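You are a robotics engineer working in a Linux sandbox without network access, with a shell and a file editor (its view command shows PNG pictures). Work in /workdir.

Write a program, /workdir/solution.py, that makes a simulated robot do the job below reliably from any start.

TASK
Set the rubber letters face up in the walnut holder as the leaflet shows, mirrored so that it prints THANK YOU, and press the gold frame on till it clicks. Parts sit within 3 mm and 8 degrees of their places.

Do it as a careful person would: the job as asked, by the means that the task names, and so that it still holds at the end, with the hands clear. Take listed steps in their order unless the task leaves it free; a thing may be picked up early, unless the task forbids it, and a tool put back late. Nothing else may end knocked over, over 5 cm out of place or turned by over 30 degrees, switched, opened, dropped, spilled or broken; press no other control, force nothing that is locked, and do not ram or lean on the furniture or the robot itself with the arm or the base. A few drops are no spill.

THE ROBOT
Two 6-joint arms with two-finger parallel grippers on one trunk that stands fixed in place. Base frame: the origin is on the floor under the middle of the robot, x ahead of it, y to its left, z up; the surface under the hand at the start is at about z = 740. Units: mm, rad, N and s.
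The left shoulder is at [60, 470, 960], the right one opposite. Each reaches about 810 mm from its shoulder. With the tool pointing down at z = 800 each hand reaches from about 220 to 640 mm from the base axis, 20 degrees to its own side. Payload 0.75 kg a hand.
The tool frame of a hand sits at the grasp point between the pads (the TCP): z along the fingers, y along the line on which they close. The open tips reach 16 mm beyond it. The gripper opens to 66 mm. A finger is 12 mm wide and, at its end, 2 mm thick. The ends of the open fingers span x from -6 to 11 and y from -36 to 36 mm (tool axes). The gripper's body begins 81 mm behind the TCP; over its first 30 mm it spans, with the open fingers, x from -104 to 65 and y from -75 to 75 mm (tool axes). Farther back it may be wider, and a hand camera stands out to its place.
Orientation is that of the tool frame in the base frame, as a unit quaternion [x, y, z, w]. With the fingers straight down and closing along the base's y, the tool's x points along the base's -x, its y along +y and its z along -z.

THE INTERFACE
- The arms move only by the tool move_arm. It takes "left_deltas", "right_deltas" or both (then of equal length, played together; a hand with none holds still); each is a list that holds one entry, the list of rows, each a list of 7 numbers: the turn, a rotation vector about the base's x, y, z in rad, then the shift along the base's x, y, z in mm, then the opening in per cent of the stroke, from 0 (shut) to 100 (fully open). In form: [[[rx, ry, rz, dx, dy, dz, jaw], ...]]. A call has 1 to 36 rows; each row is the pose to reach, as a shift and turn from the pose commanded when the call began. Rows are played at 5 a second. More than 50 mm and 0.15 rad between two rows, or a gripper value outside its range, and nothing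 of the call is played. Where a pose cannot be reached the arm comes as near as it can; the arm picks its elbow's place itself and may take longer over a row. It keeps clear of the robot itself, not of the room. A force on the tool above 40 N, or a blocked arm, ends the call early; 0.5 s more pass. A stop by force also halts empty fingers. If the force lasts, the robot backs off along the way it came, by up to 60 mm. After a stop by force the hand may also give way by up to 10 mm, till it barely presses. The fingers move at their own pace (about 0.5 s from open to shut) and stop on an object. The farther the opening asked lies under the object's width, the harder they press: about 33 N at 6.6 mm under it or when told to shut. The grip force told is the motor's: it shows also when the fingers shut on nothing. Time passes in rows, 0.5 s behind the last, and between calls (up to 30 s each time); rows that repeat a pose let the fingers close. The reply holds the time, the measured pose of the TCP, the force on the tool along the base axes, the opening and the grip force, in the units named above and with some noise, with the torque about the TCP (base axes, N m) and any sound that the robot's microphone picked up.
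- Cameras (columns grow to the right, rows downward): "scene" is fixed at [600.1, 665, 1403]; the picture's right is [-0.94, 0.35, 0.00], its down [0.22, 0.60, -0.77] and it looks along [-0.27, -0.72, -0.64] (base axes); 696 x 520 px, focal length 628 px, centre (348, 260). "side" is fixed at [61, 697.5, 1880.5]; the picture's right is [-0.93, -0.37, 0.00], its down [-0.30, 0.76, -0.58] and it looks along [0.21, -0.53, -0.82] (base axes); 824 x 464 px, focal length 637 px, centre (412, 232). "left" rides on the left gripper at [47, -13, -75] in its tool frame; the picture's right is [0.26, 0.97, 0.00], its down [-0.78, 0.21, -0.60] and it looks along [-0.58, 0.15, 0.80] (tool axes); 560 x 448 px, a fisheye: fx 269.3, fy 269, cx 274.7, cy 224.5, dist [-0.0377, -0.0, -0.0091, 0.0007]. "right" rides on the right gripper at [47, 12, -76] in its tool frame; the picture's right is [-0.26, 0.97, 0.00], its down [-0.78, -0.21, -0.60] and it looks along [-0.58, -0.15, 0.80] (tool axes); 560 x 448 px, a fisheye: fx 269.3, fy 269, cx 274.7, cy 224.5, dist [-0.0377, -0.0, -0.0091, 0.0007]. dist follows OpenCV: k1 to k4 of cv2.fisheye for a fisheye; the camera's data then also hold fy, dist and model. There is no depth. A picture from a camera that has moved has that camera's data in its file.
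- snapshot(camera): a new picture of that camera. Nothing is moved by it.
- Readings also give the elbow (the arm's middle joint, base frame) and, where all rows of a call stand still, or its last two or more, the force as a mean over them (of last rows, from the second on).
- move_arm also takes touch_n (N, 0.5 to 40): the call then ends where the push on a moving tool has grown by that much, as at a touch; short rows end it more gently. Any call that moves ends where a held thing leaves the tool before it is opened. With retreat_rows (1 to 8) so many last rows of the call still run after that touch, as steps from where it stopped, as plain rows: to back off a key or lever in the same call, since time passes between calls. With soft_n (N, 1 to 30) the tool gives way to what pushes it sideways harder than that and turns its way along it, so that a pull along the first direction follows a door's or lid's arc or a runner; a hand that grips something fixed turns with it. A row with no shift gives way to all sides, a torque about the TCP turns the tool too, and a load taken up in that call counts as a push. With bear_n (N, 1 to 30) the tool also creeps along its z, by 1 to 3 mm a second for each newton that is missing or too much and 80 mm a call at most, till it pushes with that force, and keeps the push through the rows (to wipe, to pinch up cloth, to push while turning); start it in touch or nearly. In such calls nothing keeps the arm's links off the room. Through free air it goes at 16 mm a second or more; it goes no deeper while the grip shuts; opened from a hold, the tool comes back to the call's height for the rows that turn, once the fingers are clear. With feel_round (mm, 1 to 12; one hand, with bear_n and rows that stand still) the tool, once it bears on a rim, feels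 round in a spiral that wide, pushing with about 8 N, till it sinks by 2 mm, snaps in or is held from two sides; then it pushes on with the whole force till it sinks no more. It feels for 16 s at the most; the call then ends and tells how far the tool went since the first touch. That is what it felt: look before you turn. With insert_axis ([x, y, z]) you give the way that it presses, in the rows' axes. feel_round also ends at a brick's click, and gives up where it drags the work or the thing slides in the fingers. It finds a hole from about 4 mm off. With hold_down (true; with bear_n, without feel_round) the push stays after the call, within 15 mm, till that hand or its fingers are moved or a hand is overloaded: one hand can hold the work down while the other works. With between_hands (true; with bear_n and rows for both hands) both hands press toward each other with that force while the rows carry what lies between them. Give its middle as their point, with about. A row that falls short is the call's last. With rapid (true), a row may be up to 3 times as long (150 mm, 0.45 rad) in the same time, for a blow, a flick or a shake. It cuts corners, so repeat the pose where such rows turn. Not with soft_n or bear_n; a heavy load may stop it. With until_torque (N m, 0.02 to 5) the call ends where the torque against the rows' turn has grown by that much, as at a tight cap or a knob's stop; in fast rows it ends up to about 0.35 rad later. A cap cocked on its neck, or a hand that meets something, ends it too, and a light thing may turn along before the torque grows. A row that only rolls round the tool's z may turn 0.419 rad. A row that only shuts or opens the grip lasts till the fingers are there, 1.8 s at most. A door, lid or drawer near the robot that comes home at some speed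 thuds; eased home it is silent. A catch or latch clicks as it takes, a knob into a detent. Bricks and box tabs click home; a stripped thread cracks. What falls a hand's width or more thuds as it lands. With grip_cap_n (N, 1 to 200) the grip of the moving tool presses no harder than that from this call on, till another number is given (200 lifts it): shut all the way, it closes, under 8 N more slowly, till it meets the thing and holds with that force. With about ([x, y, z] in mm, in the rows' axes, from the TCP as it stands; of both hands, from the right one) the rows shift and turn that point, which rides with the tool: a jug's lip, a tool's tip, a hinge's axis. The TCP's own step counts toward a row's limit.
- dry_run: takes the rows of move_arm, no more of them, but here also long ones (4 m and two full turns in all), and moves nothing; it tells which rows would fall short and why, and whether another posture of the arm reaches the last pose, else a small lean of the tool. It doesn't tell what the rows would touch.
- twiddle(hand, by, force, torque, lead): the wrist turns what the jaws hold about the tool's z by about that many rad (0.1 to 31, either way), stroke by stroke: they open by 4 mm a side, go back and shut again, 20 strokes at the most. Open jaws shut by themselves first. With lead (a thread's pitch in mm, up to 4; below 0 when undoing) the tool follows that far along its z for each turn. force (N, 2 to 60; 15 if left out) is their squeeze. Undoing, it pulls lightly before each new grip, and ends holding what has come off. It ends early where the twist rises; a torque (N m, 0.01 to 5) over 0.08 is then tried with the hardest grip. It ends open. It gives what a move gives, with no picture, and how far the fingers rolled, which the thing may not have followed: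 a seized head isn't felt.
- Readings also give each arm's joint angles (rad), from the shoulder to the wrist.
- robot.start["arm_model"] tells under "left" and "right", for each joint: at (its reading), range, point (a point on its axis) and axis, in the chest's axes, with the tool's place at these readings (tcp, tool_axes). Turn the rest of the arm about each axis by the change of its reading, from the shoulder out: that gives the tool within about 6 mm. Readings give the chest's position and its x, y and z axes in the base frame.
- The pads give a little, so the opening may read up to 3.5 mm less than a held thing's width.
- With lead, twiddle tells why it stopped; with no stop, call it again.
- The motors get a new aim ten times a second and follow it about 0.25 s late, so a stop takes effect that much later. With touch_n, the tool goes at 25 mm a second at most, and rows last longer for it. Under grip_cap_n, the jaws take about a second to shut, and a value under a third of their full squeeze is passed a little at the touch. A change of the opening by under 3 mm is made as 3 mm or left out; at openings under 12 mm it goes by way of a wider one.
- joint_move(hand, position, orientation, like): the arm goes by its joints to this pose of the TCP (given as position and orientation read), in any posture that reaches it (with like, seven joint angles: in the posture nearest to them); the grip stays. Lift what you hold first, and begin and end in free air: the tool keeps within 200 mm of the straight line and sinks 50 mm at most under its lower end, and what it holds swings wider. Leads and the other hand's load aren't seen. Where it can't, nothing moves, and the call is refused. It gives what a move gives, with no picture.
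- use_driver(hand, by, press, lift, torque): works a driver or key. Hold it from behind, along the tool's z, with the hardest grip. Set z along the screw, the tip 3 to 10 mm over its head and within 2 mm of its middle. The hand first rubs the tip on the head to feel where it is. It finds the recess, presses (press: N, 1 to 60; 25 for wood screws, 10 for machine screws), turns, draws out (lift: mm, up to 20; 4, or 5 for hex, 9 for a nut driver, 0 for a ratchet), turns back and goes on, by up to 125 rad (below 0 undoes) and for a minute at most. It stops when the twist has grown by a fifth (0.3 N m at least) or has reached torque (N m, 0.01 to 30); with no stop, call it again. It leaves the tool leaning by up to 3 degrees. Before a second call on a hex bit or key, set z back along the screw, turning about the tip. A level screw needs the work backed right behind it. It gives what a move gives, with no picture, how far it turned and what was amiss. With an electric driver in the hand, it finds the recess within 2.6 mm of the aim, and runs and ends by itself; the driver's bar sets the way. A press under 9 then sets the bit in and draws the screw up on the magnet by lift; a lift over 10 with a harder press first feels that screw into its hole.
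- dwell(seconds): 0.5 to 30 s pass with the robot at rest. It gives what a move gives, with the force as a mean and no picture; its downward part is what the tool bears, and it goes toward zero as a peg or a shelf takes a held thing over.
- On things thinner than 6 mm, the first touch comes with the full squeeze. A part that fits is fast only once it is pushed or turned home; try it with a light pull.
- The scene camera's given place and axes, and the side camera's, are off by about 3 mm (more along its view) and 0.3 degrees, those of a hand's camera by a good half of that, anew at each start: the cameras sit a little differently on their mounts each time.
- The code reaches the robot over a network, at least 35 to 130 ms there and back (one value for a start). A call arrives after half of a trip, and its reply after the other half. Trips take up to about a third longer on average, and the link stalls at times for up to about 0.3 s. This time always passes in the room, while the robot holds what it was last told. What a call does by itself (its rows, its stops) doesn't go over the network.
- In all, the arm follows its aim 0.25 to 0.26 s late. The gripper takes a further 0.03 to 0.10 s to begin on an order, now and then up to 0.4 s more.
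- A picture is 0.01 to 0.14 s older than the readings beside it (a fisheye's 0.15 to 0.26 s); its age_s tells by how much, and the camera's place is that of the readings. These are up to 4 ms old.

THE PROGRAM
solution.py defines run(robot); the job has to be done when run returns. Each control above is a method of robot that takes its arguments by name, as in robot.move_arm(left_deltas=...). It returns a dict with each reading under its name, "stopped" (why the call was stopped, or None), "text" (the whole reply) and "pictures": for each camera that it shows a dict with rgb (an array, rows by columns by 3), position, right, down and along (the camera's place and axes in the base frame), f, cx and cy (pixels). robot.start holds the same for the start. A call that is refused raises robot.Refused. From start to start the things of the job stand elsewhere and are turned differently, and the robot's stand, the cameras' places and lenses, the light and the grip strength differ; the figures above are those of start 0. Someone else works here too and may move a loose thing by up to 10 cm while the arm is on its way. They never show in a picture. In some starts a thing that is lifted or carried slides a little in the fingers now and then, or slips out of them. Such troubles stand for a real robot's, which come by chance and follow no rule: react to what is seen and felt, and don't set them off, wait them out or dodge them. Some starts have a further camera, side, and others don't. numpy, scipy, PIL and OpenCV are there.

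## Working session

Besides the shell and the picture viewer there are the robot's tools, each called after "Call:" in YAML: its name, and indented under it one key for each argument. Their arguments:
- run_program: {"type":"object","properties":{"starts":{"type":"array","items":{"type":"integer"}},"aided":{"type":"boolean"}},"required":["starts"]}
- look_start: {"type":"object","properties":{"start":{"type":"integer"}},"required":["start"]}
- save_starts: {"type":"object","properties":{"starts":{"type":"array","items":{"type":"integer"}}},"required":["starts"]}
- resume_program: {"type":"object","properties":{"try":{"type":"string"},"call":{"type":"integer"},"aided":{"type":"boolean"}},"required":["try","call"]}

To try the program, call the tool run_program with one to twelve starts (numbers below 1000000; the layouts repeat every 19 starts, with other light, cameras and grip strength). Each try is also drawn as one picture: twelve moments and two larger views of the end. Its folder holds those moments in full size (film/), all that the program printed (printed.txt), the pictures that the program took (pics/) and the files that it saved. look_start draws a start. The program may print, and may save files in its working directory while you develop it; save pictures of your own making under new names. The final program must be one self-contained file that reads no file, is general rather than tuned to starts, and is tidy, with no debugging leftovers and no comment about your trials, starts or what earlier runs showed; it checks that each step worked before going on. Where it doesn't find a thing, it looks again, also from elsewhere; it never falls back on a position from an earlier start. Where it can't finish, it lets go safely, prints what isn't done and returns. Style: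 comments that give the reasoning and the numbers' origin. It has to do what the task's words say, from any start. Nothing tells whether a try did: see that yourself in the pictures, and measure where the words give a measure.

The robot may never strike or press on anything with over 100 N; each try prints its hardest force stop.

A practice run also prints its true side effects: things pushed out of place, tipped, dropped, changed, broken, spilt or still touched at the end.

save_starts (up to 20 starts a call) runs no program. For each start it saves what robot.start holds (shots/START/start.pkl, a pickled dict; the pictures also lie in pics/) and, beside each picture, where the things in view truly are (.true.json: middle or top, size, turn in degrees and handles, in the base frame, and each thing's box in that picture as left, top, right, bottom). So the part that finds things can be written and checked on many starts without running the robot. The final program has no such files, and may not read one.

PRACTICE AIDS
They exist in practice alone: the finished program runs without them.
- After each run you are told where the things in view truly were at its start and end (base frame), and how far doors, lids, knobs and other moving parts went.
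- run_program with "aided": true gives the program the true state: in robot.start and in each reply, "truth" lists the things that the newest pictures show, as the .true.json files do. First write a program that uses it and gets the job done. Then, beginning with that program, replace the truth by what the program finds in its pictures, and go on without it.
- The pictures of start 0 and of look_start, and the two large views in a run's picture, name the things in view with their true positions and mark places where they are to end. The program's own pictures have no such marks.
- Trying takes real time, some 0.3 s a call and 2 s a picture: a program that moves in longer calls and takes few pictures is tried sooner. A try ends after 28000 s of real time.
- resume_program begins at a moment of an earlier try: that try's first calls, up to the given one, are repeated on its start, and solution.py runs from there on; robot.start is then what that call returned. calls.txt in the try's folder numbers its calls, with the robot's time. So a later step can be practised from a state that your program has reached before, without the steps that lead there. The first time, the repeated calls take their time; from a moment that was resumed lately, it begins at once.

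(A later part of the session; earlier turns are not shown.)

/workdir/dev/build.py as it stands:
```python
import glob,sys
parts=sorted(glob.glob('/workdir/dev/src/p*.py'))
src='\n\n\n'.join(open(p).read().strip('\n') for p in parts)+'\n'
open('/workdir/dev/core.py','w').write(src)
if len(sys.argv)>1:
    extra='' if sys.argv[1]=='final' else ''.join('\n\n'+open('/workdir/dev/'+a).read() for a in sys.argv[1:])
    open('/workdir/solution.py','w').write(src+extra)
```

```bash
cd /workdir/dev && cat src/pa_job.py
```

```text
# ---------------------------------------------------------------- the job

class Load:
    """A block in a hand or about to be: the grip, and its pose G in the tool frame."""

    # Its play in the fingers (across them, along them, upward), and a likely turn.
    PLAY, TURN = spread([0.7, 1.5, 1.5], [3, 1.5, 1.5]), 9 * DEG

    def __init__(self, grip, letter=None):
        self.grip, self.letter, self.G = grip, letter, inv(grip.tool)

    def balls(self):
        return np.r_[apply(self.G, MIDDLE), 26][None]

    def boxes(self, T):
        return block_boxes(T, 1.5)

    def places(self, scene, arm):
        """Poses just above the board at which it could be let go, each with a cost."""
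        T = arm.tool @ self.G
        return [(cost, pose(R, set_down(R, spot[None], [BOARD_BOX])[0] + 2 * UP))
                for cost, spot in Planner(scene, [arm], Block(T, None)).free_spots()
                for R in (rz(yaw * DEG) @ T[:3, :3] for yaw in range(0, 360, 30))]

    def outline(self, T, eye, blockers=()):
        return block_outline(T, eye, self.letter, blockers)

    def find(self, view, T, blockers):
        """Its pose in a view from right above; it has to be near T."""
        fit = fit_outline(view, lambda T, eye: self.outline(T, eye, blockers), T,
                          apply(T, MIDDLE), spread([2.5, 2.5, 1], [2, 2, 4]), (5, 3, 2), 150)
        inside = sample(view.pale, view.project(apply(fit.T, 0.6 * (CORNERS - MIDDLE) + MIDDLE)))
        if fit.share < 0.42 or inside.mean() < 0.3:
            raise Trouble("a block is not where it was")
        return fit.T


class FrameLoad(Load):
    """The same for the frame, which the pads hold upright by its flat sides."""

    PLAY, TURN = spread([0.7, 1.5, 1.5], [2, 0.3, 1]), 3 * DEG

    def balls(self):
        middles = apply(self.G, grid([-17, 17], np.linspace(-107, 107, 12), [7]))
        return np.c_[middles, np.full(len(middles), 13)]

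    def boxes(self, T):
        return frame_boxes(T, 1.)

    def places(self, scene, arm):
        return [(abs(x) / 100, pose(R, [x, 0, BOARD_TOP + 1]))
                for x in (-85, -70, 70, 85) for R in (rz(0), rz(np.pi))
                if R[:, 0] @ (arm.tool @ self.G)[:3, 0] > 0]

    def outline(self, T, eye, blockers=()):
        return frame_outline(T, eye, blockers)

    def find(self, view, T, blockers):
        fit = fit_outline(view, lambda T, eye: self.outline(T, eye, blockers), T,
                          T[:3, 3], spread([2, 2, 1], 0.7), (5, 3, 2), 150)
        if fit.share < 0.5:
            raise Trouble("the frame is not where it was")
        return fit.T


class Job:
    def __init__(self, robot):
        self.robot = robot
        self.scene = Scene()
        base = inv(self.locate_board())
        self.arms = [Arm(robot, hand, base) for hand in ("left", "right")]
        self.out = set(self.arms)       # the arms that are not parked
        self.load = None
        self.presses = 0                # on the frame, since it was laid on
        for arm in self.arms:
            self.look(arm)

    def locate_board(self):
        for camera in ("scene", "side", "left", "right") * 2:
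            try:
                board = find_board(snapshot(self.robot, camera))
            except self.robot.Refused:
                continue
            if board is not None:
                return board
        raise Trouble("no camera shows the board")

    def follow_board(self):
        """Finds the board anew, with the arms raised as they were at first. If it lies
        elsewhere by more than the cameras disagree, someone has shifted it."""
        for arm in list(self.out):
            self.park(arm)
        self.out = set(self.arms)
        for arm in self.arms:
            arm.travel(np.array([arm.q, arm.raised]))
        base, corners = inv(self.locate_board()), grid(*np.c_[-BOARD, BOARD], [0])
        if norm(apply(base @ inv(self.arms[0].base), corners) - corners).max() > 15:
            self.scene.leaflet = None
            for arm in self.arms:
                arm.begin_learning(base)
                self.look(arm)
            raise Trouble("the board is not where it was")

    # ------------------------------------------------------------ moving and looking

    def go(self, arm, tool):
        """Takes the hand up, over and down to a pose, with the other arm out of the way."""
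        for other in self.out - {arm}:
            self.park(other)
        self.out.add(arm)
        self.transit(arm, tool)

    def park(self, arm):
        side = 1 if arm.hand == "left" else -1
        self.transit(arm, arm.base @ pose(rz(-side * 0.5) @ DOWN, [290, 380 * side, 1000]))
        self.out.discard(arm)

    def transit(self, arm, tool):
        """Of ever higher ways, and then of ways nearer the robot, takes the first that is clear."""
        start, solids = arm.tool, self.scene.solids()
        load = self.load.balls() if self.load else np.zeros((0, 4))
        ways = []
        for back, height in ((0, 60), (0, 90), (0, 130), (60, 130), (120, 170), (180, 220)):
            ends = [shifted(T, UP * max(height - T[2, 3], 0)) for T in (start, tool)]
            middle = [shifted(T, [-back, 0, 0]) for T in ends] if back else []
            corners = np.array([np.clip(arm.joints(T), LOWEST - 0.2, HIGHEST + 0.1)
                                for T in (ends[0], *middle, ends[1], tool)])
            steps = np.concatenate([np.linspace(a, b, 14)[1:] for a, b in
                                    zip(corners[:-2], corners[1:-1])])[:-1]
            gap = min(clearance(arm.model(q)[0], max(arm.jaw, arm.width), solids, load)
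                      - 100 * meets_bar(arm.hand, q) for q in steps)
            ways.append((gap, corners))
            if gap > 6:
                break
        corners = max(ways, key=lambda way: way[0])[1]
        arm.travel(np.r_[[arm.q], corners])
        if norm(arm.tool[:3, 3] - tool[:3, 3]) > 12:
            arm.aim = None
            raise Trouble(f"the {arm.hand} arm did not get where it was sent")

    def look(self, arm):
        view = arm.view()
        held = self.load.boxes(arm.tool @ self.load.G) if self.load else []
        view.placed = place_view(arm, view, self.scene.seated, self.scene.things(grow=1.5) + held)
        return view

    def look_from(self, arm, tool):
        arm.jaw = STROKE
        self.go(arm, tool)
        return self.look(arm)

    def look_down(self, arm, point, distance):
        """A view of a point from as near above as the arm gets."""
        options = viewpoints(arm, point, distance, self.scene.solids())
        if not options:
            return self.look(arm)
        return self.look_from(arm, min(options, key=lambda o: o[1][2] + 0.05 * RNG.random())[0])

    def look_at_holder(self, arm):
        return self.look_down(arm, np.array([0, 50 if arm.hand == "left" else -50, 50]), 170)

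    def survey(self, jitter=0.):
        """Finds all things anew, from five viewpoints of each hand: its half of the holder,
        the board in front of that, the near and the far corner, and the board's end."""
        views = []
        for arm in sorted(self.arms, key=lambda arm: arm not in self.out):
            side = np.array([1, 1 if arm.hand == "left" else -1, 1])
            views.append(self.look_at_holder(arm))
            if not views[-1].placed:
                self.follow_board()
            for point, way in (([-80, 60, 10], [1, -1, -3]), ([-100, 235, 10], [1, -1, -4]),
                               ([70, 215, 10], [0, -1, -2]), ([10, 170, 10], [0.5, 1, -3])):
                point = side * point + jitter * RNG.normal(size=3) * [30, 30, 0]
                way = unit(side * way + jitter * RNG.normal(size=3))
                options = viewpoints(arm, point, 210, self.scene.solids())
                if options:
                    views.append(self.look_from(arm, max(options, key=lambda o: o[1] @ way)[0]))
        self.scene.rebuild([view for view in views if view.placed] or views)

    def look_round(self, arm, point):
        """Three views of a point, from ways as far apart as can be."""
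        options = viewpoints(arm, point, 150, self.scene.solids())
        views, ways = [], [-UP]
        for _ in range(3 if options else 0):
            tool, way = max(options, key=lambda o: min(angle(o[1], w) for w in ways)
                            + 0.1 * RNG.random())
            ways.append(way)
            views.append(self.look_from(arm, tool))
        return views

    def inspect(self, point, block=None):
        """Looks closely at a place and enters what lies there, instead of this block.
        Which way up an H stands shows only from above."""
        arm = min(self.arms, key=lambda arm: norm(apply(arm.base, SHOULDER[arm.hand]) - point))
        if block and block.letter == "H" and block.upright:
            views = [self.look_down(arm, point, 140)]
        else:
            views = self.look_round(arm, point)
        self.scene.blocks = [other for other in self.scene.blocks if other is not block]
        block = self.scene.examine(views, point, [block.T] if block else [])
        if block:
            block.inspected = len(views) == 1 or not (block.letter == "H" and block.upright)
        return block

    # ------------------------------------------------------------ picking and placing

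    def pick(self, arm, load, T, blockers, widths):
        """Takes the thing with pose T, after a look from right above it. If the arm lands
        off its mark or the fingers close on the wrong width, it aims off and tries again."""
        grip, offset = load.grip, np.zeros(3)
        tool = T @ grip.tool
        arm.jaw = grip.opening
        self.go(arm, shifted(tool, back_way(tool) * HOVER))
        for _ in range(4):
            T = load.find(self.look(arm), T, blockers)
            tool = T @ grip.tool
            arm.line(shifted(tool, offset), pace=8)
            if norm(apply(tool, PAD) - apply(arm.tool, PAD)) < 3.5:
                arm.set_jaw(0)
                if min(abs(arm.width + 1 - w) for w in widths) < 2.5:   # the pads give 1 mm
                    break
                arm.set_jaw(grip.opening)
            offset = np.clip(offset + 0.6 * (apply(tool, PAD) - apply(arm.tool, PAD)), -2.5, 2.5)
            arm.line(shifted(tool, back_way(tool) * HOVER))
        else:
            raise Trouble("the fingers do not get hold of a part")
        # The fingers have centred it and squared it up.
        in_hand, across = inv(arm.tool) @ T, grip.tool[:3, 1]
        R = rot(np.cross(in_hand[:3, :3] @ across, [0, 1, 0])) @ in_hand[:3, :3]
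        pad = apply(inv(in_hand), PAD)
        load.G = pose(R, PAD - R @ (pad - across * (across @ pad)))
        self.load = load

    def look_at_load(self, arm):
        """Looks where the hand is, and how its load sits in it. It can slide and turn
        between the pads, but hardly across them, and a slide down is the likeliest."""
        load, view = self.load, self.look(arm)
        tool = arm.tool
        start, pivot, across, up = tool @ load.G, apply(tool, PAD), tool[:3, 1], back_way(tool)
        axes = np.kron(np.eye(2), np.c_[across, np.cross(up, across), up])
        slides = grid([0], [-3, 0, 3], [-9, -6, -3, 0, 3], [-load.TURN, 0, load.TURN], [0], [0])
        fits = [refine([view], load.outline, T, T, pivot, axes @ load.PLAY @ axes.T)
                for T in (moved(start, axes @ slide, pivot) for slide in slides)]

        def merit(fit):
            _, along, rise, turn = (step_between(start, fit.T, pivot) @ axes)[:4]
            return fit.share - 0.01 * (2 * abs(along) + max(-rise, 3 * rise) + abs(turn) / DEG)

        fit = max(fits, key=merit)
        if fit.share < 0.45 or arm.width < load.grip.width - 4:
            raise Trouble("what was held does not show in the hand")
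        load.G = inv(tool) @ fit.T
        return view

    def release(self, arm):
        """Opens the fingers and lifts them off; gives the pose at which the load was let go."""
        T = arm.tool @ self.load.G
        arm.set_jaw(self.load.grip.opening)
        self.load = None
        arm.line(shifted(arm.tool, back_way(arm.tool) * HOVER))
        return T

    def stage(self, arm, target):
        """Sets the held block down on the board, and sees how it has come to rest."""
        load = self.load
        self.go(arm, shifted(target, HOVER * UP) @ inv(load.G))
        self.look_at_load(arm)
        # If it has turned in the fingers, the hand keeps its pose and the block its lean.
        R = arm.tool[:3, :3] @ load.G[:3, :3]
        middle = apply(target, MIDDLE)
        T = pose(R, set_down(R, middle[None], self.scene.grounds())[0])
        arm.line(T @ inv(load.G), pace=6)
        middle = apply(self.release(arm), MIDDLE)
        view = self.look(arm)
        block = self.scene.examine([view], middle) if target[2, 2] > 0.5 else None
        if block is None or block.letter is None:
            block = self.inspect(middle, block)
        if block is None:
            raise Trouble("a block that was set down does not show")

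    def feed(self, arm, target):
        """Feeds the held block into its pocket; tells whether it has gone home. On the
        rim, the arm's give can feign a depth of 4 mm, so only the full depth proves it."""
        def depth():
            return HOLDER_TOP - apply(arm.tool, foot)[2]

        foot = self.load.G[:3, 3]
        above = shifted(target, (POCKET_DEPTH + 4) * UP) @ inv(self.load.G)
        arm.line(above, pace=4)
        arm.trim(foot, above)
        tool = shifted(arm.tool, (depth() - 5.5) * UP)
        arm.line(tool, pace=2)
        # On the rim, it is rubbed round in a spiral with the arm's spring on it, a few
        # rows at a time: once it has dropped in, it would drag the board along.
        miss = (target[:3, 3] - apply(arm.tool, foot))[:2]
        turns = np.linspace(0, 6 * np.pi, 24)
        spiral = (0.6 + turns / 11)[:, None] * np.c_[np.cos(turns), np.sin(turns)]
        q = np.r_[arm.joints(tool)[:3], arm.q[3:]]
        goals = np.array([q + arm.wrist_turn(foot, miss + step) for step in spiral])
        for few in np.split(goals, 6):
            if depth() < 2.5:
                arm.play(few, hold=0)
        if depth() > 2.5:
            arm.line(shifted(arm.tool, (depth() - POCKET_DEPTH) * UP), pace=4)
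        return depth() > POCKET_DEPTH - 5

    def insert(self, arm, target):
        """Sets the held block into its pocket and checks that it sits there."""
        load, slot = self.load, LETTERS.index(self.load.letter)
        self.go(arm, shifted(target, (POCKET_DEPTH + 22) * UP) @ inv(load.G))
        self.look_at_load(arm)
        for attempt in range(6):
            if effort(arm, target @ inv(load.G), load.grip.width, self.scene.solids(), 4) == np.inf:
                raise Trouble(f"{load.letter} has turned too far in the fingers")
            arm.line(shifted(target, (POCKET_DEPTH + 9) * UP) @ inv(load.G), pace=6)
            self.look_at_load(arm)
            if self.feed(arm, target):
                break
            arm.line(shifted(arm.tool, 16 * UP))
        else:
            raise Trouble(f"{load.letter} does not go into its pocket")
        self.release(arm)
        self.scene.seated.add(slot)
        if not self.scene.is_seated([self.look(arm)], slot):
            raise Trouble(f"{load.letter} does not seem to sit right")

    def hook(self, arm, target, end):
        """Lowers one end of the held frame first, 2 mm too far out, draws its skirt against
        the holder's end, and tips the other end down. So the holder sets its place
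        lengthwise, and the rails close over the letters one after the other."""
        corner, outward = FRAME_SEAT[:3, 3] + [0, end * FRAME[1], 0], np.array([0, end, 0])
        pitch = np.array([-end * 3 * DEG, 0, 0])        # keeps the other end 12 mm higher
        point = apply(self.load.G @ inv(target), corner)
        above = moved(target, np.r_[2 * outward + 13 * UP, pitch], corner) @ inv(self.load.G)
        arm.line(above, pace=4)
        arm.trim(point, above, 2 * FRAME[1])
        arm.line(shifted(arm.tool, (corner[2] + 4 - apply(arm.tool, point)[2]) * UP), pace=2)
        arm.trim(point, shifted(above, -3.5 * outward), 2 * FRAME[1])
        # The wrist tips sooner than the arm follows, which would swing the frame out again.
        step = np.r_[-3 * UP - 2.5 * outward, -pitch]
        arm.line(moved(arm.tool, step, apply(arm.tool, point)), pace=2)

    def recover(self):
        """Frees the hands: a load is set down on the board, empty fingers rise."""
        for arm in self.out:
            if self.load and arm.width > 8:
                arm.line(shifted(arm.tool, 30 * UP))
                self.put_away(arm)
            else:
                self.load = None
                arm.set_jaw(min(max(arm.width + 8, arm.jaw), STROKE))
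                arm.line(shifted(arm.tool, max(80 - arm.tool[2, 3], 0) * UP))

    def put_away(self, arm):
        """Lets the load go just above a free place, however it is turned."""
        load, solids = self.load, self.scene.solids()
        cost, tool = min(((cost + effort(arm, T @ inv(load.G), load.grip.opening, solids, 3),
                           T @ inv(load.G)) for cost, T in load.places(self.scene, arm)),
                         key=lambda option: option[0])
        if cost < np.inf:
            self.go(arm, shifted(tool, HOVER * UP))
            arm.line(tool, pace=6)
        self.release(arm)

    # ------------------------------------------------------------ the steps

    def advance(self):
        """Makes one hop toward getting a block into its pocket. Tight grips are for when
        no block has an easy one, and at last the fingers may nudge a neighbour aside."""
        scene = self.scene
        if scene.doubtful and len(scene.waiting()) < len(self.missing()):
            self.inspect(scene.doubtful.pop(0))
            return
        for grips, squeeze in ((BLOCK_GRIPS, 0), (TIGHT_GRIPS, 0), (TIGHT_GRIPS, 2.5)):
            for block in scene.waiting():
                if not block.inspected and (block.letter in ("H", None) or not block.upright):
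                    self.inspect(block.middle, block)
                    return
                more = TIGHT_GRIPS if scene.misses(block) > 1 and grips is BLOCK_GRIPS else []
                hop = Planner(scene, self.arms, block, grips + more, squeeze).next_hop()
                if hop:
                    return self.make_hop(block, hop)
        raise Trouble("no grip fits a block" if scene.waiting() else "a block does not show")

    def make_hop(self, block, hop):
        scene = self.scene
        # Just to move it, it does no harm if the fingers catch the foot instead of the head.
        widths = [hop.grip.width] + ([] if hop.final else [2 * FOOT[1, 1]])
        scene.missed.append(block.middle)           # struck out once it is in the hand
        self.pick(hop.arm, Load(hop.grip, block.letter), block.T, scene.blockers(block), widths)
        scene.missed.pop()
        scene.blocks.remove(block)
        if block.middle[2] > HOLDER_TOP:            # out of a pocket, it must not be jerked
            hop.arm.line(shifted(hop.arm.tool, 16 * UP), pace=3)
        (self.insert if hop.final else self.stage)(hop.arm, hop.target)

    def frame_hop(self, grips, target, squeeze=0.):
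        """The best way to take the frame there, near its middle; None if there is none."""
        T = self.scene.frame
        solids = self.scene.solids(without=T)
        target = target if T[0, 0] > 0 else target @ HALF_TURN
        return cheapest(
            Hop(sum(effort(arm, P @ grip.tool, grip.opening, solids, squeeze) for P in (T, target))
                + (apply(grip.tool, PAD)[1] / 45) ** 2 + 0.2 * RNG.random(),
                arm, grip, target, True)
            for arm in self.arms for grip in grips)

    def drag_frame(self):
        """Drags the frame over the board to lie alongside the holder, a finger's way off."""
        scene, T = self.scene, self.scene.frame
        alongside = pose(p=[np.copysign(80, T[0, 3]), T[1, 3], BOARD_TOP])
        hop = self.frame_hop(DRAG_GRIPS, alongside, squeeze=1.5)
        if hop is None:
            raise Trouble("no grip fits the frame")
        arm, grip = hop.arm, hop.grip
        view = self.look_from(arm, shifted(T @ grip.tool, HOVER * UP))
        T = FrameLoad(grip).find(view, T, scene.blockers(without=T))
        arm.line(T @ grip.tool, pace=5)
        arm.line(hop.target @ grip.tool, pace=5)
        arm.line(shifted(arm.tool, 3 * HOVER * UP))
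        scene.frame = hop.target
        self.check_holder()

    def lay_frame(self):
        """Lays the frame over the letters and lets it down onto their shoulders."""
        scene, T = self.scene, self.scene.frame
        hop = self.frame_hop(FRAME_GRIPS, FRAME_SEAT)
        if hop is None:
            return self.drag_frame()
        arm, load, target = hop.arm, FrameLoad(hop.grip), hop.target
        for each in self.arms:
            each.clicks = 0
        self.pick(arm, load, T, scene.blockers(without=T), [hop.grip.width])
        scene.frame = None
        # From beside the holder, one picture shows the frame and all that it will hide.
        self.go(arm, shifted(target, [np.copysign(45, T[0, 3]), 0, 32]) @ inv(load.G))
        self.look_at_load(arm)
        for end in (1, -1) * 3:
            arm.line(shifted(target, 22 * UP) @ inv(load.G), pace=8)
            self.look_at_frame(arm)
            self.hook(arm, target, end)
            if self.look_at_frame(arm) < 4.5:   # at 7 mm its skirt would stand on the holder
                break
            arm.line(shifted(arm.tool, 18 * UP))
        else:
            raise Trouble("the frame does not go over the letters")
        scene.frame, self.presses = self.release(arm), 0

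    def look_at_frame(self, arm):
        """Tells how high the held frame is above its seat."""
        view = self.look_at_load(arm)
        place_by_letters(arm, view, self.load.boxes(arm.tool @ self.load.G))
        return frame_height(arm.tool @ self.load.G)

    def press_frame(self):
        """Presses on the middle of the frame's rails, harder each time, until it clicks."""
        solids = self.scene.solids(without=self.scene.frame)
        cost, arm, tool = min(((effort(arm, tool, PRESS_OPENING, solids) + 0.2 * RNG.random(),
                                arm, tool) for arm in self.arms for tool in PRESS_POSES),
                              key=lambda option: option[0])
        if cost == np.inf:
            raise Trouble("no hand gets onto the frame")
        self.presses += 1
        arm.jaw = PRESS_OPENING
        self.go(arm, shifted(tool, HOVER * UP))
        self.look(arm)
        arm.line(shifted(tool, 6 * UP), pace=8)
        arm.trim(PAD, tool)
        arm.line(shifted(arm.tool, (tool[2, 3] - 1 - arm.tool[2, 3]) * UP), pace=2)
        for newtons in (18, 25, 32):    # push fits take up to 30 N; the arm stops at 40
            if not self.clicked():
                arm.push(PAD, newtons)
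        arm.line(shifted(tool, HOVER * UP))
        if not self.clicked():
            raise Trouble("the frame does not click")

    def clicked(self):
        return any(arm.clicks for arm in self.arms)

    def check_holder(self):
        """Looks at letters and frame with both hands."""
        arms = sorted(self.arms, key=lambda arm: arm not in self.out)
        views = [self.look_at_holder(arm) for arm in arms]
        self.scene.frame = self.scene.locate_frame(views)
        self.scene.check_seats([view for view in views if view.placed])

    def missing(self):
        return [slot for slot in range(9) if slot not in self.scene.seated]

    def step(self):
        """Does the next thing that is to be done."""
        scene = self.scene
        if self.missing():
            self.advance()
            if not self.missing():
                self.check_holder()
        elif scene.frame is None:
            raise Trouble("the frame is nowhere to be seen")
        elif frame_height(scene.frame) < 6 and self.presses < 3:
            self.press_frame()
        else:
            self.lay_frame()

    def work(self):
        """Goes step by step until the frame has clicked. After any trouble it frees the
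        hands and looks at everything anew, from other viewpoints."""
        troubles, lost = 0, True
        for _ in range(90):
            try:
                if lost:
                    if troubles:
                        self.recover()
                    self.survey(jitter=0.5 * bool(troubles))
                    lost = False
                if self.clicked() and not self.missing():
                    self.check_holder()
                    return
                self.step()
            except (Trouble, self.robot.Refused) as trouble:
                print(f"Looking again: {trouble}.")
                troubles, lost = troubles + 1, True
                if troubles > 12:
                    return

    def finish(self):
        """Lets go of whatever is held and takes both arms away."""
        for step in [self.recover] + [functools.partial(self.park, arm) for arm in self.out]:
            try:
                step()
            except (Trouble, self.robot.Refused) as trouble:
                print(f"While clearing away: {trouble}.")

    def undone(self):
        """What is left to do. The click vouches for a frame that the last look missed."""
        frame = self.scene.frame
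        on = self.clicked() if frame is None else frame_height(frame) < 6
        return ([f"set the {LETTERS[slot]}" for slot in self.missing()]
                + ([] if on else ["put the frame on"])
                + ([] if self.clicked() else ["press the frame till it clicks"]))


def run(robot):
    try:
        job = Job(robot)
    except Trouble as trouble:
        print(f"Nothing is done: {trouble}.")
        return
    job.work()
    job.finish()
    undone = job.undone()
    print("Not done: " + "; ".join(undone) + "." if undone else "The stamp is set and closed.")
```

```bash
cd /workdir/dev && python3 build.py final && wc /workdir/solution.py && python3 -m py_compile /workdir/solution.py && grep -n "open(\|pickle\|say(\|truth\|spy" /workdir/solution.py | head; (timeout 560 python3 bench.py 2>&1 | tail -8)
```

```text
  2309  14288 108782 /workdir/solution.py
1529:            if near and self.is_open(point):
1535:            if len(self.blocks) + len(self.seated) < 9 and self.is_open(point):
1539:    def is_open(self, point):
true [0.87 0.94 0.95 0.97 1.02 1.02 1.06 1.07 1.07 1.07 1.07 1.07 1.08 1.09] 1.1568747167161106 
near [] 
false [] 0 cpu 20
```

```bash
cd /workdir/dev && cat bench.py | tail -30; cp /workdir/solution.py solution_029.py; rm -rf src_029; cp -r src src_029
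```

```text
"""Runs Scene.rebuild on all cases; prints what is missed or invented."""
import sys,os; os.environ['OMP_NUM_THREADS']=os.environ['OPENBLAS_NUM_THREADS']='1'
from mkcases import *
import multiprocessing,time
cv2.setNumThreads(1)
cases=pickle.load(open('cases.pkl','rb'))
def views_of(name):
    V=[]
    for f,T,tool,w in cases[name][0]:
        v=View(pic(f),T); mask_fingers(v,tool,w); v.placed=True; v.n=int(f.split('/')[-1].split('_')[0]); V.append(v)
    return V
def one(name):
    V=views_of(name); truth=cases[name][1]; sc=Scene(); S=[]
    old=core.find_lying
    def spy(*a):
        r=old(*a); S.append((r[1],min(norm(c-r[0].middle) for c,_ in truth.values()))); return r
    core.find_lying=spy; t=time.process_time(); sc.rebuild(V); t=time.process_time()-t; core.find_lying=old
    miss=[(k.split()[1],c.tolist(),'doubt' if any(norm(p[:2]-c[:2])<20 for p in sc.doubtful) else 'LOST') for k,(c,_) in truth.items() if not any(norm(b.middle-c)<5 for b in sc.blocks)]
    false=[b.middle.round().tolist() for b in sc.blocks if min(norm(c-b.middle) for c,_ in truth.values())>=5]
    return name,miss,false,S,t,len(sc.doubtful),sc.frame is None,sc.leaflet is None
if __name__=='__main__':
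    names=[k for k in cases if len(sys.argv)<2 or k.split('start')[1] in sys.argv[1:]]
    with multiprocessing.Pool(2) as p: R=p.map(one,names,1)
    for r in R:
        if r[1] or r[2] or r[6] or r[7]: print(r[0],r[1],'false',r[2],'noframe'*r[6],'noleaflet'*r[7])
    S=np.array([s for r in R for s in r[3]])
    print('true',np.sort(S[S[:,1]<5,0])[:14],np.median(S[S[:,1]<5,0]),'\nnear',np.sort(S[(S[:,1]>=5)&(S[:,1]<20),0]),'\nfalse',np.sort(S[S[:,1]>=20,0])[::-1][:6],(S[:,1]>=20).sum(),'cpu %.0f'%np.mean([r[4] for r in R]))
```

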